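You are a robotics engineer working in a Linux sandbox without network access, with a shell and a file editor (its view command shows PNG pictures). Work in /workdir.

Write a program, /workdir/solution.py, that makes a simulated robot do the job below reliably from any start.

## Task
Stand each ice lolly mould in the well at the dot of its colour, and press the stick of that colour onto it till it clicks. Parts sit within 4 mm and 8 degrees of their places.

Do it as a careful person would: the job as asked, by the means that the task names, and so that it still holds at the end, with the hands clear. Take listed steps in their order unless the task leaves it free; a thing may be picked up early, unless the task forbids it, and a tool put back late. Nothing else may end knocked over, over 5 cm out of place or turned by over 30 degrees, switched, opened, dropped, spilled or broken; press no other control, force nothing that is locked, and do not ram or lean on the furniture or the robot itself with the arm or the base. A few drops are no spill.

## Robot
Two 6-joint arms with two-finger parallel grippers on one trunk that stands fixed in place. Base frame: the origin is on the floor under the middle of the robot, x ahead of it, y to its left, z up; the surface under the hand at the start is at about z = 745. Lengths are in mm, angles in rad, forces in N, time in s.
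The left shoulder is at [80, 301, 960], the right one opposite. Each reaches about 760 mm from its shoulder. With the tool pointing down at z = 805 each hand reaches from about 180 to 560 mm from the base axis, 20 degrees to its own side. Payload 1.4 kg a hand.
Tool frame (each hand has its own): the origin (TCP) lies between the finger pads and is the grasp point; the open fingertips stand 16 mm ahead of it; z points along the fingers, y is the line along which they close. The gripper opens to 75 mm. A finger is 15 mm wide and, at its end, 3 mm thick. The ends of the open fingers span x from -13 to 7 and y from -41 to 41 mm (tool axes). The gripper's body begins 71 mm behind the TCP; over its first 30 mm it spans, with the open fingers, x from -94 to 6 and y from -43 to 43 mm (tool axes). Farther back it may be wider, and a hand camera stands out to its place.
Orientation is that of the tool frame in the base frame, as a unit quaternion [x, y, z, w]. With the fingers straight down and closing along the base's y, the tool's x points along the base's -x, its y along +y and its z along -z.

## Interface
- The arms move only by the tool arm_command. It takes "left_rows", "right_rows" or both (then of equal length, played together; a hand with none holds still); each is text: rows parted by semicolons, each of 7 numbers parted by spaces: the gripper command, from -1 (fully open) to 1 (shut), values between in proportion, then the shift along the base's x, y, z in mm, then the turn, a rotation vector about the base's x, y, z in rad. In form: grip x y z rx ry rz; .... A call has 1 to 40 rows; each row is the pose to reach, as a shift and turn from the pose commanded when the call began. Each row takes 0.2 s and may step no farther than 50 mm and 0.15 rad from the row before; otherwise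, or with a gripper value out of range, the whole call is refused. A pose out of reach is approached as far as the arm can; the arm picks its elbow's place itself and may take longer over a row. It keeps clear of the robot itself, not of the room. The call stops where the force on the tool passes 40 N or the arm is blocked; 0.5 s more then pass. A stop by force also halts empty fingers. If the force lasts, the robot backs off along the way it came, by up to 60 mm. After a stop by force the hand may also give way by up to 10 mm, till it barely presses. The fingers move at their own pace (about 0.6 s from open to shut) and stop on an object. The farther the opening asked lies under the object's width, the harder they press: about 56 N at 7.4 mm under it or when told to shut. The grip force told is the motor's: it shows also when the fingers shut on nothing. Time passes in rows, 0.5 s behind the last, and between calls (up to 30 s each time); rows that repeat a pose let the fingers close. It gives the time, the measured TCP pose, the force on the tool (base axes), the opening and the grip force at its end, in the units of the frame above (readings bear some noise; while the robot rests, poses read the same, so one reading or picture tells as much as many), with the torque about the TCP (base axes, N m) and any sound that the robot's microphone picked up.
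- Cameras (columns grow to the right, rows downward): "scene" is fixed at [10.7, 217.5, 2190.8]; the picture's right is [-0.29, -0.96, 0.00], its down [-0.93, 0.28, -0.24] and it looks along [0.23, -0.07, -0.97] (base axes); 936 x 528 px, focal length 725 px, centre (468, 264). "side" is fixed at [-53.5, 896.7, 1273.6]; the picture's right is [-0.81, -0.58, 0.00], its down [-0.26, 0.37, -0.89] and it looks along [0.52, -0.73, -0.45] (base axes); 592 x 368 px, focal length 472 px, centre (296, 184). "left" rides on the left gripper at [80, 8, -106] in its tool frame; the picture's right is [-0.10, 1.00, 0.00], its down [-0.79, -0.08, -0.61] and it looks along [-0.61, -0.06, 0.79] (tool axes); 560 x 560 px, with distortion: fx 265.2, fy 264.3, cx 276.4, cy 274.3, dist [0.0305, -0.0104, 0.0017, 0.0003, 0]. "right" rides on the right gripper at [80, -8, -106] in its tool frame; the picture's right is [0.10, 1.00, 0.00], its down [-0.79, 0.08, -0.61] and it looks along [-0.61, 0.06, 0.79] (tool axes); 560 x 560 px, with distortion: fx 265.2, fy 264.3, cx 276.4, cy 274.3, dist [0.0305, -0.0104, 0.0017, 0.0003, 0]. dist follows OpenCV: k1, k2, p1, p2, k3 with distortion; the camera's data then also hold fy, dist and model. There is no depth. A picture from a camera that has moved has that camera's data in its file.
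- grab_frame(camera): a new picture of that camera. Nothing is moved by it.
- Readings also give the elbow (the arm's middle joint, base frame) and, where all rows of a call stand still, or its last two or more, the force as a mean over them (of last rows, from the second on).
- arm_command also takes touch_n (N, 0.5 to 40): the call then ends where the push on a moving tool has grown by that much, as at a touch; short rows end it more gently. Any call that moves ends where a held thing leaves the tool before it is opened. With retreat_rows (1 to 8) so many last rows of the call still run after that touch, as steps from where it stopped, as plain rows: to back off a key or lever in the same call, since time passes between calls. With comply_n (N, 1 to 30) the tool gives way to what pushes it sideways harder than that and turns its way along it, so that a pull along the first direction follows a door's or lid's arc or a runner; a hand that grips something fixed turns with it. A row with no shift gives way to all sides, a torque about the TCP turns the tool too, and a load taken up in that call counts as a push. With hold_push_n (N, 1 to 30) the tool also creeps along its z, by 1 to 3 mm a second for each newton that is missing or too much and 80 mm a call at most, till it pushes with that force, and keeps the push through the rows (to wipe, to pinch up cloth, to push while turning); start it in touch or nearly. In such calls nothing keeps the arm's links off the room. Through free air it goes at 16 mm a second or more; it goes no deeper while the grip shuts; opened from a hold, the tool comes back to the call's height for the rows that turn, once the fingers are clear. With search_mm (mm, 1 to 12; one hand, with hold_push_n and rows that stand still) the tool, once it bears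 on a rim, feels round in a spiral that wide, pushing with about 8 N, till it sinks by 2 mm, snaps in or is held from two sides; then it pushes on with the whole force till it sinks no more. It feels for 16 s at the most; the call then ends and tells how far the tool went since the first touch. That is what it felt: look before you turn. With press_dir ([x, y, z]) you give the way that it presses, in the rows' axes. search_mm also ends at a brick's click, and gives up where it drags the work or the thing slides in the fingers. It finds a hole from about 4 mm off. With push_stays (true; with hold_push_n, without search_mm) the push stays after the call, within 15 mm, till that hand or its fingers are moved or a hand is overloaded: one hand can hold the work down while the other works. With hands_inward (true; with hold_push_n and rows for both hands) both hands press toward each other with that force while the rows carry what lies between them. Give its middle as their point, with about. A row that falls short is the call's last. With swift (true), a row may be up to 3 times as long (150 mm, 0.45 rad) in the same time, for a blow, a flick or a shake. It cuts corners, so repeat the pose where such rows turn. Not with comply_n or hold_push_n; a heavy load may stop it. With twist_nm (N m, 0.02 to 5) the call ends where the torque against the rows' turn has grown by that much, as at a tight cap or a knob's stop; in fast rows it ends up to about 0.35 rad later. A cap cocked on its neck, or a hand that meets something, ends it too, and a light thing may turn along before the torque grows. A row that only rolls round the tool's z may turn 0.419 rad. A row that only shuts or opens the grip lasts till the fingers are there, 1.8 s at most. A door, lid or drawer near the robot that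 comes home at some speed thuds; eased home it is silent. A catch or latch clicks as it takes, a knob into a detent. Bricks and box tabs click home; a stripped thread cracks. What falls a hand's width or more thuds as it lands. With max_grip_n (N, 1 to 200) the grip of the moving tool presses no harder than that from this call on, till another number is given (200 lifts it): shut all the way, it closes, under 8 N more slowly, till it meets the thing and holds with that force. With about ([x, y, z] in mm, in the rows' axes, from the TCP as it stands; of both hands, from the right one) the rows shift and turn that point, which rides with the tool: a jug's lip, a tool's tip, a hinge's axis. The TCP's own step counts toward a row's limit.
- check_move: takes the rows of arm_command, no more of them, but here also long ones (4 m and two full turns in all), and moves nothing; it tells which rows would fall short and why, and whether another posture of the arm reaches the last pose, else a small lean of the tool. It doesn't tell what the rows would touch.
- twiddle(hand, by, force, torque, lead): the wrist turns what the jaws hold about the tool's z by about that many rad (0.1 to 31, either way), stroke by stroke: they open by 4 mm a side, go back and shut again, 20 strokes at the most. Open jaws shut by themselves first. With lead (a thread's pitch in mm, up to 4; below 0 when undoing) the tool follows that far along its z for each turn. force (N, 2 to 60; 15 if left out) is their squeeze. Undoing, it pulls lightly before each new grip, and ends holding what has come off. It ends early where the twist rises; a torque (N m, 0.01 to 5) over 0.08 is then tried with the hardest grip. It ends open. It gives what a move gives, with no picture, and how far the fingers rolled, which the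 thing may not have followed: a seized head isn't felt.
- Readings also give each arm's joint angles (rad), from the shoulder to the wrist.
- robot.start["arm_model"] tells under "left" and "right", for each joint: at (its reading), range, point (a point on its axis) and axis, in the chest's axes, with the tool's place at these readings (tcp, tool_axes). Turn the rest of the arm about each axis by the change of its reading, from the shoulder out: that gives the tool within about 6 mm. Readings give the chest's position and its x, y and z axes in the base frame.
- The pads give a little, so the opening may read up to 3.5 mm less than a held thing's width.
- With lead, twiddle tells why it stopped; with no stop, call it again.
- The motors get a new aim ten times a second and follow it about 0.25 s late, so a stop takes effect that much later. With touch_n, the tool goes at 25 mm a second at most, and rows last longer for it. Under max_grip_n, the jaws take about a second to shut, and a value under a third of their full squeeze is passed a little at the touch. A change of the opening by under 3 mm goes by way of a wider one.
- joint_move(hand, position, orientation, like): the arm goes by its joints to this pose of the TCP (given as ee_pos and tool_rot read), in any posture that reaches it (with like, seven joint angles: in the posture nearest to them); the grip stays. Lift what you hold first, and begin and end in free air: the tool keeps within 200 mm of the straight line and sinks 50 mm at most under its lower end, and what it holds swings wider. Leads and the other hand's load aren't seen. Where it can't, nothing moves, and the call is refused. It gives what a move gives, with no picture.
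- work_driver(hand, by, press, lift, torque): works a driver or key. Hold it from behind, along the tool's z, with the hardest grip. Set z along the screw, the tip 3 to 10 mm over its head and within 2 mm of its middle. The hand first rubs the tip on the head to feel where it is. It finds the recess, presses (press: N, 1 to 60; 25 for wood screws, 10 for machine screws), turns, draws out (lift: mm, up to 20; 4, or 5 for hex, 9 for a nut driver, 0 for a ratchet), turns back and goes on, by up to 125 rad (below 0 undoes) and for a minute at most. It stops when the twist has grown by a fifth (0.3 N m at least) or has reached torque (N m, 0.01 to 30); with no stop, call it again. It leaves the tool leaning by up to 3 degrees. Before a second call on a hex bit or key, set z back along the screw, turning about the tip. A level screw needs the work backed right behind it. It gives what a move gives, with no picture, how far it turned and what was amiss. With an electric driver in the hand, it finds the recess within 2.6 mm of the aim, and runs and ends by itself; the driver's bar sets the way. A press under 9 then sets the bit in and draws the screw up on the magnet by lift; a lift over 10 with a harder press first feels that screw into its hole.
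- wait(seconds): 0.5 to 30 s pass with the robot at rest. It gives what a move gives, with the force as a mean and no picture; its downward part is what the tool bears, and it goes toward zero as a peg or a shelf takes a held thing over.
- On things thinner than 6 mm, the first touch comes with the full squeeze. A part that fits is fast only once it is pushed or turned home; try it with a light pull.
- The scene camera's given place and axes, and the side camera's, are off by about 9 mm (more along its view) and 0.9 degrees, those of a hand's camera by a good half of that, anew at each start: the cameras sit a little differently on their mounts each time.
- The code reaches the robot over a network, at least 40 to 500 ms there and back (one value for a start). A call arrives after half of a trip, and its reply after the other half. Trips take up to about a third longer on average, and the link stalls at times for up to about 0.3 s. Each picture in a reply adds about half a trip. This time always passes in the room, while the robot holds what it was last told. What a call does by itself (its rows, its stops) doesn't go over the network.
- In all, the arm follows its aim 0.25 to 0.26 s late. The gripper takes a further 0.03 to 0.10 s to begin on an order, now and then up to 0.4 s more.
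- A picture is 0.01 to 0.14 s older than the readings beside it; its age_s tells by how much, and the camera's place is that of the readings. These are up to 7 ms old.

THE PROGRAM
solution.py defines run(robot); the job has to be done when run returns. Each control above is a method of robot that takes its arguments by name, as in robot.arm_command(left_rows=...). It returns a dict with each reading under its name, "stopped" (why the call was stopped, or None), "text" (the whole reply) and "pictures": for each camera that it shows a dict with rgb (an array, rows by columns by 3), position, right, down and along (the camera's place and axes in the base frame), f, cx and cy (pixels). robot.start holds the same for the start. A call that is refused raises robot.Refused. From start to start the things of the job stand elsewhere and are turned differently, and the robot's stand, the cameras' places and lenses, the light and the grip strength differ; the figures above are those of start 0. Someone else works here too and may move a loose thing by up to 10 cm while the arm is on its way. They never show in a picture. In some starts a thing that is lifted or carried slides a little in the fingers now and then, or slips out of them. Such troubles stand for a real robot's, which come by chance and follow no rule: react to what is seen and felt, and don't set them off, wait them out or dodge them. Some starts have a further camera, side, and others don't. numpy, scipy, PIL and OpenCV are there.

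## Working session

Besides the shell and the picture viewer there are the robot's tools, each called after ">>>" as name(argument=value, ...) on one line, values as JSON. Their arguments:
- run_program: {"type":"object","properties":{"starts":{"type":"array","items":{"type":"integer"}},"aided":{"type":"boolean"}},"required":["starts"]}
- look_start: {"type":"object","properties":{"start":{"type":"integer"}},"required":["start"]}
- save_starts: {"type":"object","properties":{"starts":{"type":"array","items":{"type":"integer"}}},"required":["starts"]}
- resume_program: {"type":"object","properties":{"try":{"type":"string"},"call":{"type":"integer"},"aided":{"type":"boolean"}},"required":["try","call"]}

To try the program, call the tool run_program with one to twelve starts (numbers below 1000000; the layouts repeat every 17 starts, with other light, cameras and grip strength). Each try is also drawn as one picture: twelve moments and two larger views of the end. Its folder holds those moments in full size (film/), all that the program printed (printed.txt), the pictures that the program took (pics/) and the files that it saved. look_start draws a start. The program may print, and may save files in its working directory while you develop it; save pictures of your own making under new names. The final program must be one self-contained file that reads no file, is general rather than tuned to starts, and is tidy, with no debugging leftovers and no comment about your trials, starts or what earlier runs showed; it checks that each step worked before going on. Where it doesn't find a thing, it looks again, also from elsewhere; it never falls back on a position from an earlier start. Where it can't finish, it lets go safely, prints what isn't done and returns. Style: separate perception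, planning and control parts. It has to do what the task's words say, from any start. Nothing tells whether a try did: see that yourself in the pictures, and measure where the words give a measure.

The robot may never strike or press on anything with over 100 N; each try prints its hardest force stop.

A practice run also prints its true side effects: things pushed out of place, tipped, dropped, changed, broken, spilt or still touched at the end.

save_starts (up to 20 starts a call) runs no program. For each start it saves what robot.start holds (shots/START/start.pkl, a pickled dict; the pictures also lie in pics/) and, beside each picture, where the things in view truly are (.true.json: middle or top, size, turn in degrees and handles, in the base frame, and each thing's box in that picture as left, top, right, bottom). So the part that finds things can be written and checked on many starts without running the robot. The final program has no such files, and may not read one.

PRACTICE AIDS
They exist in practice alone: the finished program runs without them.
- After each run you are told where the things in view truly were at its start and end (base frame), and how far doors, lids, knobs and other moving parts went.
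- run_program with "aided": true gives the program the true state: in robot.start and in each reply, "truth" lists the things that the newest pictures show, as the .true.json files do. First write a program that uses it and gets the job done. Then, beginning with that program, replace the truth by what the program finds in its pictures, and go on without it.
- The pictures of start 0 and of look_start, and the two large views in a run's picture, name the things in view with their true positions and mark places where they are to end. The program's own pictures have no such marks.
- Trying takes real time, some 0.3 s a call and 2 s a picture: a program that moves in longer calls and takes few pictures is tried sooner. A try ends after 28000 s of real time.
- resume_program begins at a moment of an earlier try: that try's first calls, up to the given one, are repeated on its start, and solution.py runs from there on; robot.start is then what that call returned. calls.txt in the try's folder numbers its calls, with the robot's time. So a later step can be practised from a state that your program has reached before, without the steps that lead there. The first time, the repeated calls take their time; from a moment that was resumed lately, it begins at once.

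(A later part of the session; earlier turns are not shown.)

```bash
cd /workdir; cat src/e_world.py src/d_belief.py
```

```text
# ======================================================================================
# Perception: finding the things and keeping track of them
# ======================================================================================

SHAPES = {"stand": STAND_SHAPE, "tray": TRAY_SHAPE, "rack": RACK_SHAPE, "leaflet": LEAFLET_SHAPE,
          "mould": MOULD_SHAPE, "stick": STICK_SHAPE}
RESTS = {"mould": resting_poses(MOULD_SHAPE, [(0, 0, 2), (87, 0, 1), (87, 90, 1)]),
         "stick": resting_poses(STICK_SHAPE, [(0, 0, 12), (76, 0, 2), (91, 0, 3), (106, 0, 2), (120, 0, 2), (150, 0, 6), (73, 90, 2),
                                              (95, 90, 3), (112, 90, 2), (100, 45, 2), (100, 135, 2)])}
ROUGHNESS = {"stand": 1.0, "tray": 4.0, "rack": 3.0, "leaflet": 8.0, "mould": 1.0, "stick": 1.0}
FLAT = spread((40, 40, 0.3), (0.1, 0.1, 15))
ENTERED = {"mould": 18.0, "stick": 30.0}
WAYS_ROUND = (np.eye(4), turn(2, np.pi))
NUDGE = {"mould": spread((4, 4, 2), (3, 3, 10)), "stick": spread(4, 8)}


def sliding(local, mm, degrees, rocking=0.15):
    """Covariance of a part, at a pose in its tool's frame, that slides and turns between the pads but hardly rocks on them."""
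    A = adjoint(inv(local) @ shift(-2, 0, 6))
    return A @ spread(mm * np.array([1, 0.5 * rocking, 1]), degrees * np.array([rocking, 1, rocking])) @ A.T


@lru_cache(None)
def probes(kind):
    """Points on a thing just inside its outline, and points on the table just outside it."""
    def around(corners):
        return np.vstack([points_along(a, b, 28) for a, b in zip(corners, np.roll(corners, -1, 0))])

    if kind in ("mould", "stick"):
        return SHAPES[kind].cloud[::25], np.zeros((0, 3))
    if kind == "leaflet":
        half, slope = LEAFLET["x"] / 2, np.array([0, LEAFLET["y"], LEAFLET["height"]])
        return tuple(np.vstack([points_along(np.array([-x, y, 0]), np.array([x, y, 0]), 25)] +
                               [np.outer(np.linspace(0.03, 0.4, 7), slope) + (s * x, 0, 0) for s in (-1, 1)])
                     for x, y in ((half - 10, 10), (half + 14, -12)))
    d = {"stand": STAND, "tray": TRAY, "rack": RACK}[kind]
    return tuple(around(rounded(d["x"] + 2 * g, d["y"] + 2 * g, d["r"] + g, 8, steps=2)) for g in (-7, 11))


class World:
    """What the robot knows of itself and of the table."""

    def __init__(self):
        self.belief = Belief()
        self.tools = {h: Tool(self.belief, h) for h in HANDS}
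        self.cameras = {h: Frame(self.belief, MOUNTS[h], spread((3, 3, 6), 0.3), self.tools[h]) for h in HANDS}
        self.fixtures = [Thing(self.belief, kind) for kind in ("stand", "tray", "rack", "leaflet")]
        self.stand, self.tray, self.rack, self.leaflet = self.fixtures
        self.moulds = {c: Thing(self.belief, "mould", c) for c in COLOURS}
        self.sticks = {c: Thing(self.belief, "stick", c) for c in COLOURS}
        self.parts = [*self.moulds.values(), *self.sticks.values()]
        self.dots, self.surveyed, self.rack_place = np.zeros((5, 5)), False, None
        self.random = np.random.default_rng(0)

    # ---- what stands where

    def bodies(self, *without, margin=0.0):
        return [(t.shape, t.pose, margin) for t in self.fixtures + self.parts if t.found and t not in without]

    def held(self, hand):
        return [p for p in self.parts if p.parent is self.tools[hand]]

    def in_hand(self, part):
        return part.parent in self.tools.values()

    def arm_bodies(self, hand, margin=0.0):
        tool = self.tools[hand]
        return gripper_bodies(hand, tool.pose, tool.gap, margin) + link_bodies(hand, tool.joints, margin)

    def twin(self, part):
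        return (self.sticks if part.kind == "mould" else self.moulds)[part.colour]

    def twins(self, thing, T, margin):
        """The other part of a thing's colour; a stick that is clicked on goes with its mould to the pose T."""
        twins = [t for t in self.parts if t.found and t.colour == thing.colour and t is not thing]
        return [(t.shape, T @ t.local if t.parent is thing else t.pose, margin) for t in twins]

    def riders(self, part):
        return [p for p in self.parts if p.parent is part]

    def touching(self, part, fixture, gap=3.0):
        return part.found and fixture.found and fixture.shape.distance(carry(inv(fixture.pose) @ part.pose, part.shape.corners)).min() < gap

    def in_rack(self):
        return [p for p in self.parts if p.parent is None and self.touching(p, self.rack) and np.abs(carry(inv(self.rack.pose), p.pose[None, :3, 3]))[0, :2].max() < 110]

    def note_rack(self):
        """The rack belongs where it stood when a hand first came to it."""
        if self.rack_place is None and self.rack.found:
            self.rack_place = on_table(self.rack.pose)

    def rack_astray(self):
        mm, angle = (0, 0) if self.rack_place is None else apart(self.rack_place, self.rack.pose)
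        return mm > 25 or angle > rad(14)

    @contextmanager
    def supposing(self, things, move):
        """For a while, has some things moved together."""
        places = [thing.local for thing in things]
        for thing in things:
            thing.local = move @ thing.local
        yield
        for thing, place in zip(things, places):
            thing.local = place

    def seat(self, part):
        """The frame on which a part belongs, and the part's place in that frame."""
        if part.kind == "stick":
            return self.twin(part), shift(z=MOULD["height"])
        order = max(itertools.permutations(range(5)), key=lambda wells: self.dots[range(5), wells].sum())
        return self.stand, shift((order[COLOURS.index(part.colour)] - 2) * STAND["pitch"], 0, STAND["floor"])

    def off_seat(self, part):
        """How far a part is from its seat: sideways, upward, and by what angle, whichever way round it is."""
        frame, local = self.seat(part)
        relative = inv(frame.pose @ local) @ part.pose
        centre = carry(relative, part.shape.centre[None])[0] - part.shape.centre
        return np.hypot(*centre[:2]), centre[2], min(apart(way, relative)[1] for way in WAYS_ROUND)

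    def entered(self, part):
        """Whether a part stands in its seat, if not yet all the way down."""
        sideways, upward, angle = self.off_seat(part)
        return part.found and self.seat(part)[0].found and sideways < 7 and -8 < upward < ENTERED[part.kind] and angle < 0.35

    def plugged_in(self, part):
        """Whether a stick is so far in its mould that it would take the mould along."""
        return part.kind == "stick" and self.entered(part)

    def suppose_seated(self, part):
        """Lets a mould that was let go in its well have sunk all the way; a stick that has clicked is home for good."""
        frame, local = self.seat(part)
        local = min((local @ way for way in WAYS_ROUND), key=lambda T: apart(T, part.local)[1])
        if part.kind == "mould":
            part.reset(local, spread(1, 2.5), frame)
        elif part.clicked:
            part.reset(local, spread(0.5, 1), frame)
            frame.loosen(spread((0.8, 0.8, 0), 1.2))
            part.home = True
        else:
            part.loosen(spread((0, 0, 5), 0))

    def review(self, part):
        """Notes whether a part that has not clicked and that no hand holds is home; if so, it rides on the stand from now on."""
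        sideways, upward, angle = self.off_seat(part)
        part.home = part.kind == "mould" and part.sure and sideways < 4 and abs(upward) < 4 and angle < rad(8)
        parent = self.stand if part.home else None
        if part.parent is not parent:
            part.attach(parent)
        return part.home

    def let_slide(self, part, mm, degrees):
        part.loosen(sliding(part.local, mm, degrees))

    # ---- pictures

    def view(self, camera, picture):
        view = View(camera, picture)
        if camera not in self.cameras:
            self.cameras[camera] = Frame(self.belief, view.pose, spread((9, 9, 16), 0.9))
        view.arms = {h: (t.reading, t.gap) for h, t in self.tools.items()}
        return self.aim(view)

    def aim(self, view):
        """Gives a view the camera pose and the arms that the belief now holds for its moment."""
        view.pose, view.robot = self.cameras[view.camera].pose, []
        for hand, (reading, gap) in view.arms.items():
            tool = self.tools[hand]
            joints = tool.joints if np.abs(reading - tool.reading).max() < 0.02 else tool.reading + tool.errors[:6]
            joints = joints + reading - tool.reading
            T = forward(hand, joints)
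            if hand == view.camera:
                view.pose = T @ self.cameras[hand].local
                view.robot += [(s, U, 1.5) for s, U, _ in gripper_bodies(hand, T, gap) if s is not CAMERA_SHAPES[hand]]
            else:
                view.robot += gripper_bodies(hand, T, gap, 2) + link_bodies(hand, joints)
        return view

    def fuse_fit(self, slopes, before, fit, floor):
        softer = np.linalg.inv(np.eye(6) + fit.information @ floor)
        self.belief.fuse(slopes, softer @ fit.information, softer @ (fit.pull + fit.information @ to_vector(inv(before) @ fit.pose)))

    def fit_fingers(self, view):
        """Learns from the open fingers how the camera sits on its hand."""
        tool, camera = self.tools[view.camera], self.cameras[view.camera]
        view.robot = [(PALM_SHAPE, tool.pose, 3)]
        fit = Fit([view], OPEN_FINGERS, tool.pose, tool.covariance_from(camera) + spread(0.5, 0.05), reaches=(18, 10, 5, 3))
        if fit.support > 0.7:
            self.fuse_fit(tool.slopes_from(camera), tool.pose, fit, spread(0.2, 0.1))
        self.aim(view)
        return fit.support > 0.7

    def read_dots(self, view):
        """Adds up how much the dot at each well shows each colour."""
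        places = carry(self.stand.pose, np.array([((k - 2) * STAND["pitch"], STAND["dot_y"], STAND["plate"] + 0.5) for k in range(5)]))
        clear = view.shows(places) & ~hidden(view, places, self.bodies(self.stand, margin=3))
        local = carry(inv(self.stand.pose), np.vstack([view.pose[:3, 3], places]))
        clear &= crossings(STAND_SHAPE, local[0], local[1:]).min(1) > 1
        pixels = view.project(places)[0][None]
        self.dots += [clear * view.scale(places[2]) * sample(view.feature(colour), pixels)[0] for colour in COLOURS]

    # ---- keeping track

    def samples(self, mean, covariance, count):
        vectors = self.random.multivariate_normal(mean, covariance, count, method="eigh")
        return vectors, pose(Rotation.from_rotvec(vectors[:, 3:]).as_matrix(), vectors[:, :3])

    def blur(self, view, thing, covariance):
        """By how many pixels a thing may typically be off in the view."""
        corners = thing.shape.corners[::max(1, len(thing.shape.corners) // 8)]
        moved = carry(thing.pose @ self.samples(np.zeros(6), covariance, 50)[1], corners)
        return np.median(np.linalg.norm(view.project(moved)[0] - view.project(carry(thing.pose, corners))[0], axis=-1))

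    def register(self, view):
        """Finds a camera whose pose is little known, from all the things that it should see at once."""
        camera = self.cameras[view.camera]
        things = [t for t in self.fixtures + self.parts if t.sure and self.exposed(view, t) > 0.15]
        if not things:
            return
        anchor = min(things, key=lambda t: np.trace(t.covariance_from(camera)[:3, :3]))
        mean, covariance = np.zeros(6), anchor.covariance_from(camera)
        if self.blur(view, anchor, covariance) < 5:
            return
        covariance, stiffness = 1.5 * covariance, np.linalg.inv(covariance + spread(1, 0.1))
        for count in (3000, 800, 800, 800):
            vectors, moves = self.samples(mean, covariance, count)
            moves = anchor.pose @ moves @ inv(anchor.pose)
            scores = sum(rate_poses(view, t.colour or t.shape.feature, *probes(t.kind), moves @ t.pose) for t in things)
            best = vectors[np.argsort(0.004 * (vectors @ stiffness * vectors).sum(1) - scores)[:30]]
            mean, covariance = best.mean(0), 1.5 * np.cov(best.T)
        information = np.linalg.inv(covariance + spread(4, 1.5))
        self.belief.fuse(anchor.slopes_from(camera), information, information @ mean)
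        self.aim(view)

    def fit_near(self, view, thing, covariance):
        """The best fit within what the covariance allows; a wide one is first searched by samples."""
        T, blur, bodies = thing.pose, self.blur(view, thing, covariance), self.bodies(thing, margin=1)
        starts = [T]
        if blur > 5:
            poses = T @ self.samples(np.zeros(6), covariance, 600)[1]
            scores = rate_poses(view, thing.colour or thing.shape.feature, *probes(thing.kind), poses)
            starts += best_apart(poses, scores, 5 if blur > 12 else 2, 3, 0.1)
        reaches = (14, 8, 4, 3) if blur > 5 else (7, 4, 3) if blur > 2 else (4, 3)
        fits = [Fit([view], thing.shape, start, covariance, thing.colour, bodies, self.twins(thing, T, 1), reaches, T) for start in starts]
        return max(fits, key=lambda fit: fit.support * min(fit.count, 60))

    def overlap(self, view, part, T):
        alike = self.twins(part, T, 0) + [(LEAFLET_SHAPE, self.leaflet.pose, 0)] * self.leaflet.found
        return Overlap(view, part.shape, T, part.colour, self.bodies(part, margin=1), alike)

    def agrees(self, view, thing, fit, covariance):
        miss = to_vector(inv(thing.pose) @ fit.pose)
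        if fit.count < 20 or fit.support < 0.45 or miss @ np.linalg.solve(covariance, miss) > 24:
            return False
        return not thing.colour or self.overlap(view, thing, fit.pose).filled > (0.65 if fit.support > 0.8 else 0.8)

    def exposed(self, view, thing):
        """The share of a thing that the view shows."""
        points = carry(thing.pose, thing.shape.cloud[::len(thing.shape.cloud) // 60])
        return np.mean(view.shows(points) & ~hidden(view, points, self.bodies(thing)))

    def track(self, view, thing, least_exposed=0.2):
        """Measures a thing in the newest view: True if it is there, False if it is gone, None if unclear."""
        camera, exposed = self.cameras[view.camera], self.exposed(view, thing)
        if exposed < least_exposed:
            return None
        ray = np.append((thing.centre - camera.pose[:3, 3]) @ thing.pose[:3, :3], np.zeros(3))
        mm = ROUGHNESS[thing.kind] * (0.15 + 0.001 * np.linalg.norm(ray))
        floor = spread(mm, np.degrees(mm / thing.shape.radius)) + np.outer(ray, ray) * (0.5 / thing.shape.radius) ** 2
        nudge = sliding(thing.local, 5, 12, 0.3) if self.in_hand(thing) else NUDGE.get(thing.kind, spread((4, 4, 0), (0, 0, 3)))
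        for extra in (0 * nudge, nudge)[:1 if thing.home else 2]:
            covariance = thing.covariance_from(camera) + floor + extra
            fit = self.fit_near(view, thing, covariance)
            if self.agrees(view, thing, fit, covariance) and (not extra.any() or fit.support > 0.6):
                thing.loosen(extra)
                self.fuse_fit(thing.slopes_from(camera), thing.pose, fit, floor)
                self.aim(view)
                return True
        if thing.colour:
            overlap = self.overlap(view, thing, thing.pose)
            return False if overlap.hole > 80 and overlap.filled < 0.7 else None
        plain = exposed > 0.6 and view.pose[2, 3] > TABLE_Z + 120
        return False if thing is not self.leaflet and exposed > 0.3 and fit.support < (0.35 if plain else 0.2) else None

    def observe(self, view, focus=()):
        """Measures what the newest view shows from near enough, the things in focus last."""
        self.register(view)
        eye = view.pose[:3, 3]
        near = [t for t in self.fixtures + self.parts if view.camera not in HANDS or np.linalg.norm(t.centre - eye) < 380 + 2 * t.shape.radius]
        seen = {}
        for thing in [t for t in near if t not in focus] + list(focus):
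            if thing.found:
                seen[thing] = self.track(view, thing, 0.1 if thing in focus else 0.2)
                if seen[thing] is False or seen[thing] and (thing.home or thing in self.fixtures):
                    thing.sure = seen[thing]
        if seen.get(self.stand):
            self.read_dots(view)
        return seen

    # ---- finding anew

    def find_fixture(self, view, thing):
        """Searches the whole table for a fixture in a view from above."""
        yaws = rad(np.arange(-120, -59, 6) if thing is self.leaflet else np.arange(0, 180, 7.5))
        places = np.stack(np.meshgrid(np.arange(280, 790, 11), np.arange(-560, 760, 11), [TABLE_Z]), -1).reshape(-1, 3)
        for other in self.fixtures:
            if other.found and other.sure and other is not thing:
                places = places[other.shape.distance(carry(inv(other.pose), places + 6 * UP)) > 30]
        poses = (pose(p=places)[:, None] @ turn(2, yaws)).reshape(-1, 4, 4)
        scores = rate_poses(view, thing.shape.feature, *probes(thing.kind), poses)
        starts = best_apart(poses, scores, 4, 25, 0.3)
        if thing is not self.leaflet:
            starts = [T @ turn(2, k * np.pi / 2) for T in starts for k in (range(4) if T is starts[0] else (0, 2))]
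        if thing.found:
            starts = [T for T in starts if apart(T, thing.pose)[1] < np.pi / 2] + [thing.pose]
        fits = [Fit([view], thing.shape, T, FLAT, None, self.bodies(thing), reaches=(10, 6, 3)) for T in starts]
        scores = rate_poses(view, thing.shape.feature, *probes(thing.kind), np.array([fit.pose for fit in fits]))
        score, best = max(zip(scores, fits), key=lambda pair: pair[0] + pair[1].support * min(1, pair[1].count / 60))
        if best.support > 0.35 and score > 0.3:
            thing.reset(best.pose, FLAT)
            thing.found = thing.sure = True
            self.track(view, thing)

    def find_fixtures(self, view, only_unknown=False):
        for fixture in (self.tray, self.leaflet, self.stand, self.rack):
            if not (fixture.found if only_unknown else fixture.sure):
                self.find_fixture(view, fixture)

    def rate(self, views, part, T):
        """How well a part at a pose explains its colour in the views, from 0 to 1."""
        overlaps = [(self.overlap(v, part, T), min(v.scale(T[:3, 3]), 1.5)) for v in views]
        hit = sum(o.hit * w for o, w in overlaps)
        return hit / (hit + sum((1.5 * o.miss + o.stray) * w for o, w in overlaps) + 60)

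    def rated_fit(self, views, part, start):
        """A part's pose fitted from a rough start, with a rating that is above 1 for a good fit."""
        covariance = spread((8, 8, 2), (1, 1, 15)) if part.kind == "mould" and start[2, 2] > 0.99 else spread(8, 15)
        if self.in_hand(part):
            covariance = sliding(inv(part.parent.pose) @ start, 8, 15) + spread(1, 0.5)
        fit = Fit(views, part.shape, start, covariance, part.colour, self.bodies(part, margin=1), self.twins(part, start, 1))
        sunk = TABLE_Z - carry(fit.pose, part.shape.corners)[:, 2].min()
        return self.rate(views, part, fit.pose) + 0.3 * fit.support - 0.03 * max(0, sunk - 3) if fit.count else 0, fit

    def guesses(self, views, part, places):
        """Poses that a part may have at the given places, each with its rating, the best first."""
        rated = []
        for place in places:
            near = sorted((v for v in views if v.shows(place[None])[0]), key=lambda v: -self.coloured_pixels(v, part.colour, place))[:4]
            bodies, starts = self.bodies(part, margin=1), []
            for view in near[:2]:
                unknown = view.masked | (footprint(view, [b for b in bodies if b[0].radius < 70]) > 0)
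                coloured = view.feature(part.colour)
                weights = np.where(unknown, coloured - 0.1, 1.7 * coloured - 0.7).astype(np.float32)
                starts += match_outlines(view, part.shape, RESTS[part.kind], view.project(place)[0], weights, 5 if part.kind == "stick" else 3)
            frame, local = self.seat(part)
            if frame.found and np.linalg.norm((frame.pose @ local)[:2, 3] - place[:2]) < 90:
                starts += [frame.pose @ local @ shift(z=z) for z in (0, 14)]
            here = sorted((self.rated_fit(near, part, start) for start in starts), key=lambda r: -r[0])
            if here and 0.5 < here[0][0] < 1.15:
                flips = (np.eye(4), turn(0, np.pi)) if part.kind == "stick" else (np.eye(4),)
                here += [self.rated_fit(near, part, here[0][1].pose @ flip @ turn(2, rad(roll))) for flip in flips for roll in (0, 45, 90, 135)]
            rated += here
        return sorted(rated, key=lambda r: -r[0])

    @staticmethod
    def coloured_pixels(view, colour, place):
        steps = np.linspace(-50, 50, 25) * view.scale(place)
        pixels = view.project(place)[0] + np.stack(np.meshgrid(steps, steps), -1)
        return (sample(view.feature(colour), pixels) * ((pixels >= 0) & (pixels < view.size)).all(-1)).sum() * view.scale(place)

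    def coloured_places(self, views, colour, known):
        """Places on the table that show a colour which the known bodies don't explain."""
        places = []
        for view in views:
            excluded = cv2.dilate(footprint(view, known), np.ones((7, 7), np.uint8)) | view.masked
            if self.stand.found:
                dots = [circle(STAND["dot_r"] + 5, (k - 2) * STAND["pitch"], STAND["dot_y"], STAND["plate"]) for k in range(5)]
                paint(excluded, [view.project(carry(self.stand.pose, d))[0] for d in dots if view.shows(carry(self.stand.pose, d)).any()])
            for pixel in patches(view, colour, excluded)[:4]:
                if all(np.linalg.norm(view.project(p)[0] - pixel) > 55 * view.scale(p) for p in places):
                    places.append(view.at_height(pixel, TABLE_Z + 30))
        return places[:5]

    def find_parts(self, views, parts):
        """Finds anew the mould, the stick or both of one colour."""
        for part in parts:
            part.found = part.home = False
            part.attach(None)
        known = [(t.shape, t.pose, 0) for t in (self.leaflet, self.twin(parts[0])) if t.found and t.parent is not parts[0]]
        places = self.coloured_places(views, parts[0].colour, known)
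        options = [[g for g in self.guesses(views, p, places) if g[0] > 0.55] + [(0, None)] for p in parts]

        def worth(choice):
            centres = [carry(f.pose, p.shape.centre[None])[0] for p, (_, f) in zip(parts, choice) if f]
            return sum(rating for rating, _ in choice) - 9 * (len(centres) == 2 and np.linalg.norm(centres[0] - centres[1]) < 28)

        for part, (rating, fit) in zip(parts, max(itertools.product(*options), key=worth)):
            if fit:
                part.reset(fit.pose, 3 * fit.covariance + spread(2, 2))
            part.found, part.sure, part.rating = fit is not None, rating > 1.03, rating

    def find_held(self, views, part, holds):
        """Finds anew how a part sits in its hand, starting from the best of some tool poses in the part's frame."""
        tool = part.parent
        poses = tool.pose @ inv(holds)
        scores = sum(rate_poses(view, part.colour, *probes(part.kind), poses) for view in views)
        rated = [self.rated_fit(views, part, T) for T in [part.pose] + best_apart(poses, scores, 12, 6, 0.3)]
        rating, fit = max(rated, key=lambda r: r[0] + 0.04 * (r is rated[0]))
        part.sure, part.rating = rating > 0.98, rating
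        if rating > 0.7:
            local = inv(tool.pose) @ fit.pose
            part.reset(local, 3 * fit.covariance + sliding(local, 2, 5), tool)
        return part.sure
# ======================================================================================
# Perception: one Kalman filter for the arms' errors, the cameras and the things
# ======================================================================================


class Belief:
    """The joint covariance of the errors of all frames."""

    def __init__(self):
        self.frames, self.P = [], np.zeros((0, 0))

    def add(self, frame, covariance):
        self.frames.append(frame)
        self.P = block_diag(self.P, covariance)
        return slice(len(self.P) - len(covariance), len(self.P))

    def fuse(self, slopes, information, pull):
        """Takes in a measurement of slopes @ errors, given as information matrix and vector."""
        shared = self.P @ slopes.T
        gain = shared @ np.linalg.inv(np.eye(len(pull)) + information @ slopes @ shared)
        self.P -= gain @ information @ shared.T
        self.P = (self.P + self.P.T) / 2
        correction = gain @ pull
        for frame in self.frames:
            frame.correct(correction[frame.slot])


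class Frame:
    """A pose that is known only roughly, in the base frame or in a parent frame."""

    def __init__(self, belief, local, covariance, parent=None):
        self.belief, self.local, self.parent = belief, local, parent
        self.slot = belief.add(self, covariance)

    @property
    def pose(self):
        return self.parent.pose @ self.local if self.parent else self.local

    def slopes(self):
        """The error of the pose, in its own frame, for each error in the belief."""
        J = adjoint(inv(self.local)) @ self.parent.slopes() if self.parent else np.zeros((6, len(self.belief.P)))
        J[:, self.slot] += np.eye(6)
        return J

    def slopes_from(self, other):
        return self.slopes() - adjoint(inv(self.pose) @ other.pose) @ other.slopes()

    def covariance_from(self, other):
        J = self.slopes_from(other)
        return J @ self.belief.P @ J.T

    def correct(self, change):
        self.local = self.local @ from_vector(change)

    def loosen(self, covariance):
        self.belief.P[self.slot, self.slot] += covariance

    def reset(self, local, covariance, parent=None):
        """Forgets what was known of this frame."""
        self.local, self.parent = local, parent
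        self.belief.P[self.slot] = self.belief.P[:, self.slot] = 0
        self.loosen(covariance)

    def attach(self, parent):
        """Gives the frame another parent, or none, and keeps it where it is."""
        J = self.slopes_from(parent) if parent else self.slopes()
        self.local, self.parent = inv(parent.pose) @ self.pose if parent else self.pose, parent
        P = self.belief.P
        P[self.slot] = J @ P
        P[:, self.slot] = P @ J.T


class Tool(Frame):
    """A hand's true pose: each joint is off its reading by a lasting offset and some passing play."""

    OFFSET = np.array([0.03, 0.03, 0.03, 0.04, 0.03, 0.03])
    PLAY = np.array([0.0012, 0.001, 0.001, 0.002, 0.002, 0.002])

    def __init__(self, belief, hand):
        self.belief, self.hand, self.parent = belief, hand, None
        self.errors, self.reading, self.gap = np.zeros(12), np.zeros(6), OPEN
        self.slot = belief.add(self, np.diag(np.concatenate([self.OFFSET, self.PLAY]) ** 2))

    @property
    def offsets(self):
        return self.errors[:6] + self.errors[6:]

    @property
    def joints(self):
        return self.reading + self.offsets

    @property
    def pose(self):
        return forward(self.hand, self.joints)

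    def slopes(self):
        J = np.zeros((6, len(self.belief.P)))
        J[:, self.slot] = np.tile(tool_jacobian(self.hand, self.joints), 2)
        return J

    def correct(self, change):
        self.errors += change

    def read(self, reading, gap):
        """Takes in new readings; the farther a joint has turned, the less of its play is kept."""
        turned = np.abs(reading - self.reading)
        keep = np.concatenate([np.ones(6), np.exp(-turned / 0.1)])
        self.reading, self.gap, self.errors = reading, gap, self.errors * keep
        self.belief.P[self.slot] *= keep[:, None]
        self.belief.P[:, self.slot] *= keep
        self.loosen(np.diag(np.concatenate([0.0005 ** 2 * turned, self.PLAY ** 2 * (1.01 - keep[6:] ** 2)])))


class Thing(Frame):
    """Something on the table. It is found once it has a pose, and sure while the pictures agree with it."""

    def __init__(self, belief, kind, colour=None):
        super().__init__(belief, np.eye(4), spread(1, 1))
        self.kind, self.colour, self.shape = kind, colour, SHAPES[kind]
        self.found = self.sure = self.home = self.clicked = False
        self.width = 0.0

    def __str__(self):
        return f"{self.colour} {self.kind}" if self.colour else self.kind

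    @property
    def centre(self):
        return carry(self.pose, self.shape.centre[None])[0]
```

```bash
cd /workdir; cat src/c_vision.py
```

```text
# ======================================================================================
# Perception: pictures, and fitting shapes to them
# ======================================================================================

HUE_RANGES = {"red": (-22, -12, 12, 17), "orange": (13, 18, 31, 37), "yellow": (35, 40, 60, 70),
              "green": (62, 75, 135, 150), "teal": (150, 160, 185, 193), "blue": (188, 196, 230, 245)}
SHADED_AS = {"orange": "red", "yellow": "orange"}


class View:
    """A picture, freed of distortion, with maps that tell how much each pixel shows a feature."""

    def __init__(self, camera, picture):
        self.camera, self.rgb = camera, picture["rgb"]
        self.focal = np.array([picture["f"], picture.get("fy", picture["f"])])
        self.middle = np.array([picture["cx"], picture["cy"]]) - 0.5
        if "dist" in picture:
            K = np.array([[self.focal[0], 0, self.middle[0]], [0, self.focal[1], self.middle[1]], [0, 0, 1]])
            maps = cv2.initUndistortRectifyMap(K, np.array(picture["dist"], float), None, K, self.rgb.shape[1::-1], cv2.CV_32FC1)
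            self.rgb = cv2.remap(self.rgb, *maps, cv2.INTER_CUBIC, borderMode=cv2.BORDER_REPLICATE)
        axes = np.stack([picture["right"], picture["down"], picture["along"]], 1)
        self.pose = pose(Rotation.from_matrix(axes).as_matrix(), picture["position"])
        self.size = np.array(self.rgb.shape[1::-1])
        self.robot = []
        self.maps = {}

    def project(self, points):
        """Pixels and depths of base frame points."""
        X = (points - self.pose[:3, 3]) @ self.pose[:3, :3]
        return X[..., :2] / np.maximum(X[..., 2:], 1) * self.focal + self.middle, X[..., 2]

    def shows(self, points, border=3):
        pixels, depth = self.project(points)
        return (depth > 20) & (pixels >= border).all(-1) & (pixels <= self.size - 1 - border).all(-1)

    def rays(self, pixels):
        flat = (np.asarray(pixels, float) - self.middle) / self.focal
        return np.concatenate([flat, np.ones_like(flat[..., :1])], -1) @ self.pose[:3, :3].T

    def at_height(self, pixels, z):
        rays = self.rays(pixels)
        return self.pose[:3, 3] + rays * (z - self.pose[2, 3]) / np.minimum(rays[..., 2:], -1e-3)

    def scale(self, point):
        """Pixels for each mm at that point."""
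        return self.focal[0] / max(self.project(point)[1], 30)

    @cached_property
    def masked(self):
        return footprint(self, self.robot) > 0

    @cached_property
    def smooth(self):
        return cv2.GaussianBlur(self.rgb.astype(np.float32), (0, 0), 0.6)

    @cached_property
    def hsv(self):
        hue, saturation, value = cv2.split(cv2.cvtColor(self.smooth, cv2.COLOR_RGB2HSV))
        return (hue + 60) % 360 - 60, saturation, value

    @cached_property
    def wood(self):
        """The table's hue, and for each pixel the saturation that the table has at its brightness."""
        hue, saturation, value = (c[::3, ::3].ravel() for c in self.hsv)
        wooden = (hue > 24) & (hue < 42) & (saturation > 0.25) & (saturation < 0.8) & (value > 60)
        level, tint = 1.0, 32.0
        usual = lambda v: np.interp(v, (0, 60, 110, 160, 210, 255), (0.9, 0.82, 0.7, 0.55, 0.43, 0.32))
        if wooden.mean() > 0.04:
            tint = float(np.median(hue[wooden]))
            level = float(np.clip(np.median(saturation[wooden] / usual(value[wooden])), 0.75, 1.3))
        table = np.minimum(level * usual(np.arange(256)), 0.88).astype(np.float32)
        return tint, table[self.hsv[2].astype(np.uint8)]

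    def cast(self, colour):
        """How strongly the light alone tints white and grey things with a colour's hue."""
        hue, saturation, value = (c[::3, ::3] for c in self.hsv)
        a, _, _, d = HUE_RANGES[colour]
        tinted = np.where((hue > a) & (hue < d), saturation, 0)[(saturation < 0.33) & (value > 70)]
        return 1.0 if colour == "orange" else max(0.04, np.percentile(np.append(tinted, 0), 93))

    def feature(self, name):
        if name not in self.maps:
            self.maps[name] = self.compute(name).astype(np.float32)
        return self.maps[name]

    def compute(self, name):
        hue, saturation, value = self.hsv
        if name == "light":
            return 2.0 * np.log(self.smooth @ np.float32([0.3, 0.5, 0.2]) + 30)
        if name == "dark":
            return ramp(value, 150, 40) * ramp(saturation * value, 55, 25)
        if name.startswith("maybe "):
            colour = name[6:]
            shaded = self.feature(SHADED_AS.get(colour, colour)) * ramp(value, 170, 120)
            a, b, c, d = HUE_RANGES[colour]
            glare = ramp(hue, a, b) * ramp(hue, d, c) * ramp(saturation - self.cast(colour), 0.03, 0.1) * ramp(value, 130, 180)
            return np.maximum.reduce([self.feature(colour), shaded, glare, ramp(value, 50, 25)])
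        tint, wood = self.wood
        if name == "pale":
            return ramp(saturation / wood, 0.95, 0.4) * ramp(value, 35, 70)
        a, b, c, d = HUE_RANGES[name]
        if name in ("orange", "yellow"):
            off = hue - tint + 32
            beyond = (saturation - wood) / (1 - wood)
            lean = np.clip((32 - off) / 16 if name == "orange" else (off - 36) / 14, -0.3, 0.5)
            return ramp(off, a, b) * ramp(off, d, c) * ramp(beyond + lean, 0.25, 0.7) * ramp(value, 25, 50)
        strong = ramp(saturation, 0.35, 0.55) if name == "red" else ramp(saturation - self.cast(name), 0.08, 0.28)
        return ramp(hue, a, b) * ramp(hue, d, c) * strong * ramp(saturation * value, 10, 24)


def sample(image, pixels):
    pixels = pixels.astype(np.float32)
    return cv2.remap(image, pixels[..., 0], pixels[..., 1], cv2.INTER_LINEAR, borderMode=cv2.BORDER_REPLICATE)


def crossings(shape, eye, points, grow=0.0):
    """Where the ray from the eye (0) through each point (1) enters each block; inf if it misses."""
    entry = np.full((len(points), len(shape.blocks)), np.inf)
    rays = points - eye
    ways = unit(rays)
    for k, block in enumerate(shape.blocks):
        to_block = block.centre - eye
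        near = np.flatnonzero(to_block @ to_block - (ways @ to_block) ** 2 < (block.radius + 2 * abs(grow)) ** 2)
        if len(near):
            speed = rays[near] @ block.planes[:, :3].T
            t = (grow - block.planes[:, :3] @ eye - block.planes[:, 3]) / np.where(np.abs(speed) < 1e-9, 1e-9, speed)
            first, last = np.where(speed < 0, t, -np.inf).max(1), np.where(speed < 0, np.inf, t).min(1)
            entry[near, k] = np.where((first < last) & (last > 0), first, np.inf)
    return entry


def hidden(view, points, bodies):
    return blocked(view.pose[:3, 3], points, [*bodies, *view.robot])


def blocked(eye, points, bodies):
    """Which points lie behind one of the bodies (shape, pose, margin)."""
    covered = np.zeros(len(points), bool)
    ways = unit(points - eye)
    for shape, T, margin in bodies:
        to_body = T[:3, :3] @ shape.centre + T[:3, 3] - eye
        near = ~covered & (to_body @ to_body - (ways @ to_body) ** 2 < (shape.radius + 2 * margin) ** 2)
        if near.any():
            back = inv(T)
            local_eye, local = carry(back, eye[None])[0], carry(back, points[near])
            reach = 1 - (3 * margin + 1) / np.linalg.norm(local - local_eye, axis=1)
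            covered[near] = crossings(shape, local_eye, local, margin).min(1) < reach
    return covered


class Edges:
    """The edge points of a shape that a view should show, and the edges found near them.

    Bodies may hide the shape, and its outline doesn't show against a twin of its own colour.
    """

    CHOICES = 3

    def __init__(self, view, shape, T, colour, bodies, twins=()):
        self.view = view
        eye = carry(inv(T), view.pose[None, :3, 3])[0]
        sight = unit(eye - shape.points)
        facing1, facing2 = (sight * shape.face1).sum(1), (sight * shape.face2).sum(1)
        keep = np.where(shape.owner < 0, facing1 > 0.15, facing1 * facing2 < 0)
        keep &= view.shows(carry(T, shape.points)) & (np.abs((sight * shape.tangents).sum(1)) < 0.97)
        index = np.flatnonzero(keep)
        owner = shape.owner[index]
        outside = shape.points[index] + np.where(owner < 0, 0, 0.4)[:, None] * shape.outward[index]
        entry = crossings(shape, eye, outside, -0.05)
        entry[owner[:, None] == np.arange(len(shape.blocks))] = np.inf
        index = index[entry.min(1) > np.where(owner < 0, 0.998, 1e9)]
        index = index[~hidden(view, carry(T, shape.points[index]), bodies)]
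        beyond = carry(T, eye + 3 * (shape.points[index] - eye))
        index = index[(shape.owner[index] < 0) | ~blocked(view.pose[:3, 3], beyond, twins)]
        self.points = shape.points[index]
        self.features = np.where(shape.features[index] == "own", colour or "", shape.features[index])
        pixels = view.project(carry(T, self.points))[0]
        along = view.project(carry(T, self.points + 0.1 * shape.tangents[index]))[0] - pixels
        out = view.project(carry(T, self.points + 0.1 * shape.outward[index]))[0] - pixels
        normals = unit(along[:, ::-1] * (1, -1))
        self.normals = normals * np.where((normals * out).sum(1) < 0, -1, 1)[:, None]
        self.pixels = pixels

    def search(self, reach):
        """Finds for each point the strongest drops of its feature along the outward normal."""
        n = len(self.points)
        steps = np.arange(-reach - 1.5, reach + 1.6, 0.5)
        lines = self.pixels[:, None] + steps[:, None] * self.normals[:, None]
        profile = np.zeros((n, len(steps)), np.float32)
        for name in np.unique(self.features):
            rows = self.features == name
            profile[rows] = sample(self.view.feature(name), lines[rows])
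        drop = profile[:, :-4] - profile[:, 4:]
        peak = np.where((drop[:, 1:-1] >= drop[:, :-2]) & (drop[:, 1:-1] > drop[:, 2:]), drop[:, 1:-1], 0)
        best = np.argsort(-peak, 1)[:, :self.CHOICES]
        rows = np.arange(n)[:, None]
        before, at, after = (drop[rows, best + k] for k in range(3))
        self.offsets = steps[best + 3] + 0.25 * (before - after) / np.minimum(before - 2 * at + after, -1e-6)
        self.strength = ramp(peak[rows, best], 0.08, 0.35)
        self.offsets[self.strength == 0] = 0

    def sharpen(self):
        """Moves each edge found to where the colour itself is halfway between its two sides."""
        steps = np.arange(-3, 3.1, 0.5)
        lines = self.pixels[:, None, None] + (self.offsets[..., None] + steps)[..., None] * self.normals[:, None, None]
        colour = sample(self.view.smooth, lines.reshape(len(lines), -1, 2)).reshape(len(lines), -1, len(steps), 3)
        contrast = colour[:, :, 2] - colour[:, :, -3]
        slope = ((colour[:, :, :-2] - colour[:, :, 2:]) * unit(contrast)[:, :, None]).sum(-1)
        weight = np.maximum(slope - 0.4 * slope.max(-1, keepdims=True), 0) * np.exp(-(steps[1:-1] / 2.5) ** 2)
        self.offsets = self.offsets + (weight * steps[1:-1]).sum(-1) / (weight.sum(-1) + 1e-6)

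    def equations(self, T, tolerance):
        """Slopes by a small motion of the shape, misses in pixels, and weights."""
        view = self.view
        relative = inv(view.pose) @ T
        X = carry(relative, self.points)
        flat = X[:, :2] / X[:, 2:]
        moved = ((flat * view.focal + view.middle - self.pixels) * self.normals).sum(1)
        misses = self.offsets - moved[:, None]
        weights = self.strength / (1 + (misses / tolerance) ** 2) ** 2
        rows, choice = np.arange(len(X)), weights.argmax(1)
        pull = self.normals * view.focal / X[:, 2:]
        slope = np.c_[pull, -(pull * flat).sum(1)] @ relative[:3, :3]
        return np.c_[slope, np.cross(self.points, slope)], misses[rows, choice], weights[rows, choice]


class Fit:
    """A shape's pose drawn onto the edges in some views, starting from T and held by a prior.

    Blur and glare make a thing look a little thicker or thinner, so each kind of edge may swell.
    """

    SWELL = 0.35

    def __init__(self, views, shape, T, covariance, colour=None, bodies=(), twins=(), reaches=(10, 5, 3), prior=None):
        self.pose, self.support, self.count = T, 0.0, 0
        self.information, self.pull = np.zeros((6, 6)), np.zeros(6)
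        prior, stiffness = T if prior is None else prior, np.linalg.inv(covariance)
        for reach in reaches:
            self.edges = [e for e in (Edges(v, shape, self.pose, colour, bodies, twins) for v in views) if len(e.points) > 3]
            if not self.edges:
                return
            for edges in self.edges:
                edges.search(reach)
                if reach <= 3:
                    edges.sharpen()
            shading = np.concatenate([e.features == "light" for e in self.edges])
            for tolerance in (reach, 0.7 * reach, 0.5 * reach, 0.4 * reach):
                J, miss, weight = (np.concatenate(x) for x in zip(*(e.equations(self.pose, tolerance) for e in self.edges)))
                weight = weight / (max(1.0, 0.25 * reach) ** 2 * (0.5 + weight.sum() / 150))
                J = np.c_[J, shading, ~shading]
                H, g = J.T @ (J * weight[:, None]), J.T @ (miss * weight)
                swell = H[:6, 6:] / (np.diag(H)[6:] + self.SWELL ** -2)
                self.information, self.pull = H[:6, :6] - swell @ H[6:, :6], g[:6] - swell @ g[6:]
                step = np.linalg.solve(self.information + stiffness, self.pull + stiffness @ to_vector(inv(self.pose) @ prior))
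                self.pose = self.pose @ from_vector(step)
                self.pull = self.pull - self.information @ step
        weights = np.concatenate([e.equations(self.pose, 2.5)[2] for e in self.edges])
        self.support, self.count = float(weights.mean()), len(weights)
        self.covariance = np.linalg.inv(self.information + stiffness)


def spread(mm, degrees):
    """Covariance of a pose from its deviations; each may be one number or three."""
    return np.diag(np.concatenate([np.broadcast_to(mm, 3), rad(np.broadcast_to(degrees, 3))]) ** 2.0)


def paint(canvas, outlines):
    """Fills the convex hull of each set of pixels."""
    for pixels in outlines:
        hull = cv2.convexHull(np.clip(pixels * 16, -1e6, 1e6).astype(np.int32))
        cv2.fillConvexPoly(canvas, hull, 1, cv2.LINE_8, 4)
    return canvas


def footprint(view, bodies):
    """Mask of the pixels that the bodies cover."""
    canvas = np.zeros(view.size[::-1], np.uint8)
    for shape, T, _ in bodies:
        seen = (view.project(carry(T, block.corners)) for block in shape.blocks)
        paint(canvas, [pixels for pixels, depth in seen if depth.min() > 10])
    return canvas


class Overlap:
    """How well a shape at a pose covers the pixels of its colour, in square mm; a hole is a miss well inside the outline."""

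    def __init__(self, view, shape, T, colour, bodies, twins):
        centre = carry(T, shape.centre[None])[0]
        middle, depth = view.project(centre)
        self.hit = self.miss = self.hole = self.stray = 0.0
        if depth < 40:
            return
        cell = max(1.0, 1.5 * view.scale(centre))
        corners = view.project(carry(T, shape.corners))[0]
        low = np.maximum(corners.min(0) - 14 * cell, 0)
        high = np.minimum(corners.max(0) + 14 * cell, view.size - 1)
        if (high - low < 2 * cell).any():
            return
        grid = np.stack(np.meshgrid(*(np.arange(a, b, cell) for a, b in zip(low, high))), -1)
        coloured = sample(view.feature(colour), grid)
        canvas = np.zeros(coloured.shape, np.uint8)
        paint(canvas, [(view.project(carry(T, b.corners))[0] - low) / cell for b in shape.blocks])
        eye = view.pose[:3, 3]
        rays = view.rays(grid[canvas > 0])
        local = carry(inv(T), np.vstack([eye, eye + rays]))
        entry = crossings(shape, local[0], local[1:]).min(1)
        on = np.isfinite(entry)
        visible = ~hidden(view, eye + rays[on] * entry[on, None], bodies)
        inside, maybe = (image[canvas > 0][on] for image in (coloured, sample(view.feature("maybe " + colour), grid)))
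        near = cv2.dilate(canvas, np.ones((3, 3), np.uint8)) > 0
        for twin, twin_pose, _ in twins:
            other = paint(np.zeros_like(canvas), [(view.project(carry(twin_pose, b.corners))[0] - low) / cell for b in twin.blocks])
            near |= cv2.dilate(other, np.ones((5, 5), np.uint8)) > 0
        area = (cell / view.scale(centre)) ** 2
        self.hit = area * float((inside * np.where(visible, 1, 0.6)).sum())
        missing = ramp(maybe, 0.6, 0) * visible
        self.miss = area * float(missing.sum())
        self.hole = area * float((missing * cv2.erode(canvas, np.ones((3, 3), np.uint8))[canvas > 0][on]).sum())
        self.stray = area * float(ramp(coloured[~near], 0.4, 1).sum())

    @property
    def filled(self):
        return self.hit / (self.hit + self.hole + 0.3 * (self.miss - self.hole) + 1)


def patches(view, colour, excluded):
    """Middles of the patches of a colour, largest first, as pixels."""
    mask = ((view.feature(colour) > 0.5) & (excluded == 0)).astype(np.uint8)
    _, _, stats, middles = cv2.connectedComponentsWithStats(cv2.morphologyEx(mask, cv2.MORPH_CLOSE, np.ones((3, 3), np.uint8)))
    found = []
    for area, middle in zip(stats[1:, cv2.CC_STAT_AREA], middles[1:]):
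        point = view.at_height(middle, TABLE_Z + 25)
        if 130 < point[0] < 900 and abs(point[1]) < 900 and area / view.scale(point) ** 2 > 35:
            found.append((area / view.scale(point) ** 2, middle))
    return [middle for _, middle in sorted(found, key=lambda f: -f[0])]


def match_outlines(view, shape, rests, pixel, weights, count):
    """The best poses for a shape near a pixel, out of resting poses that may slide sideways."""
    heights = carry(rests, shape.centre[None])[:, 0, 2]
    anchors = np.array([view.at_height(pixel, z) for z in heights])
    poses = rests.copy()
    poses[:, :2, 3] += anchors[:, :2] - carry(rests, shape.centre[None])[:, 0, :2]
    cell = max(1.0, 2.0 * view.scale(anchors[0]))
    blocks = [(view.project(carry(poses, b.corners))[0] - pixel) / cell for b in shape.blocks if b.radius > 7]
    half = int(min(max(np.abs(b).max() for b in blocks) + 1, 60))
    slide = int(42 * view.scale(anchors[0]) / cell)
    steps = np.arange(-half - slide, half + slide + 1) * cell
    grid = (np.stack(np.meshgrid(steps, steps), -1) + pixel).astype(np.float32)
    field = cv2.remap(weights, grid[..., 0], grid[..., 1], cv2.INTER_LINEAR, borderValue=-0.2)
    scores = []
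    for k in range(len(poses)):
        template = paint(np.zeros((2 * half + 1,) * 2, np.float32), [b[k] + half for b in blocks])
        _, score, _, place = cv2.minMaxLoc(cv2.matchTemplate(field, template, cv2.TM_CCORR))
        poses[k, :3, 3] += view.at_height(pixel + (np.array(place) - slide) * cell, heights[k]) - anchors[k]
        scores.append(score)
    chosen = []
    for k in np.argsort(scores)[::-1]:
        if all(abs(poses[k, :3, 2] @ T[:3, 2]) < 0.93 or poses[k, :3, 2] @ T[:3, 2] < 0 or abs(poses[k, :3, 0] @ T[:3, 0]) < 0.85 for T in chosen):
            chosen.append(poses[k])
            if len(chosen) == count:
                break
    return chosen


def resting_poses(shape, attitudes):
    """Poses at the origin for each (tilt, roll, height of the lowest point) and every 15 degrees of yaw."""
    poses = []
    for tilt, roll, lowest in attitudes:
        T = turn(1, rad(tilt)) @ turn(2, rad(roll))
        T[2, 3] = TABLE_Z + lowest - carry(T, shape.corners)[:, 2].min()
        poses.append(turn(2, rad(np.arange(0, 360 if tilt % 180 else 180, 15))) @ T)
    return np.concatenate(poses)


def rate_poses(view, feature, inside, outside, poses):
    """For each pose, how much better the inside points show a feature than the outside points."""
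    image = cv2.blur(np.where(view.masked, np.float32(0.4), view.feature(feature)), (3, 3))
    scores = []
    for some in np.array_split(poses, len(poses) // 4000 + 1):
        pixels = view.project(carry(some, np.vstack([inside, outside])))[0].astype(np.float32)
        values = cv2.remap(image, pixels[..., 0], pixels[..., 1], cv2.INTER_LINEAR, borderValue=0.4)
        scores.append(values[:, :len(inside)].mean(1) - values[:, len(inside):].sum(1) / max(1, len(outside)))
    return np.concatenate(scores)


def best_apart(poses, scores, count, mm, angle):
    """The best-scoring poses that differ from each other."""
    chosen = []
    for k in np.argsort(-scores)[:400]:
        if all(d > mm or a > angle for d, a in (apart(T, poses[k]) for T in chosen)):
            chosen.append(poses[k])
            if len(chosen) == count:
                break
    return chosen
```

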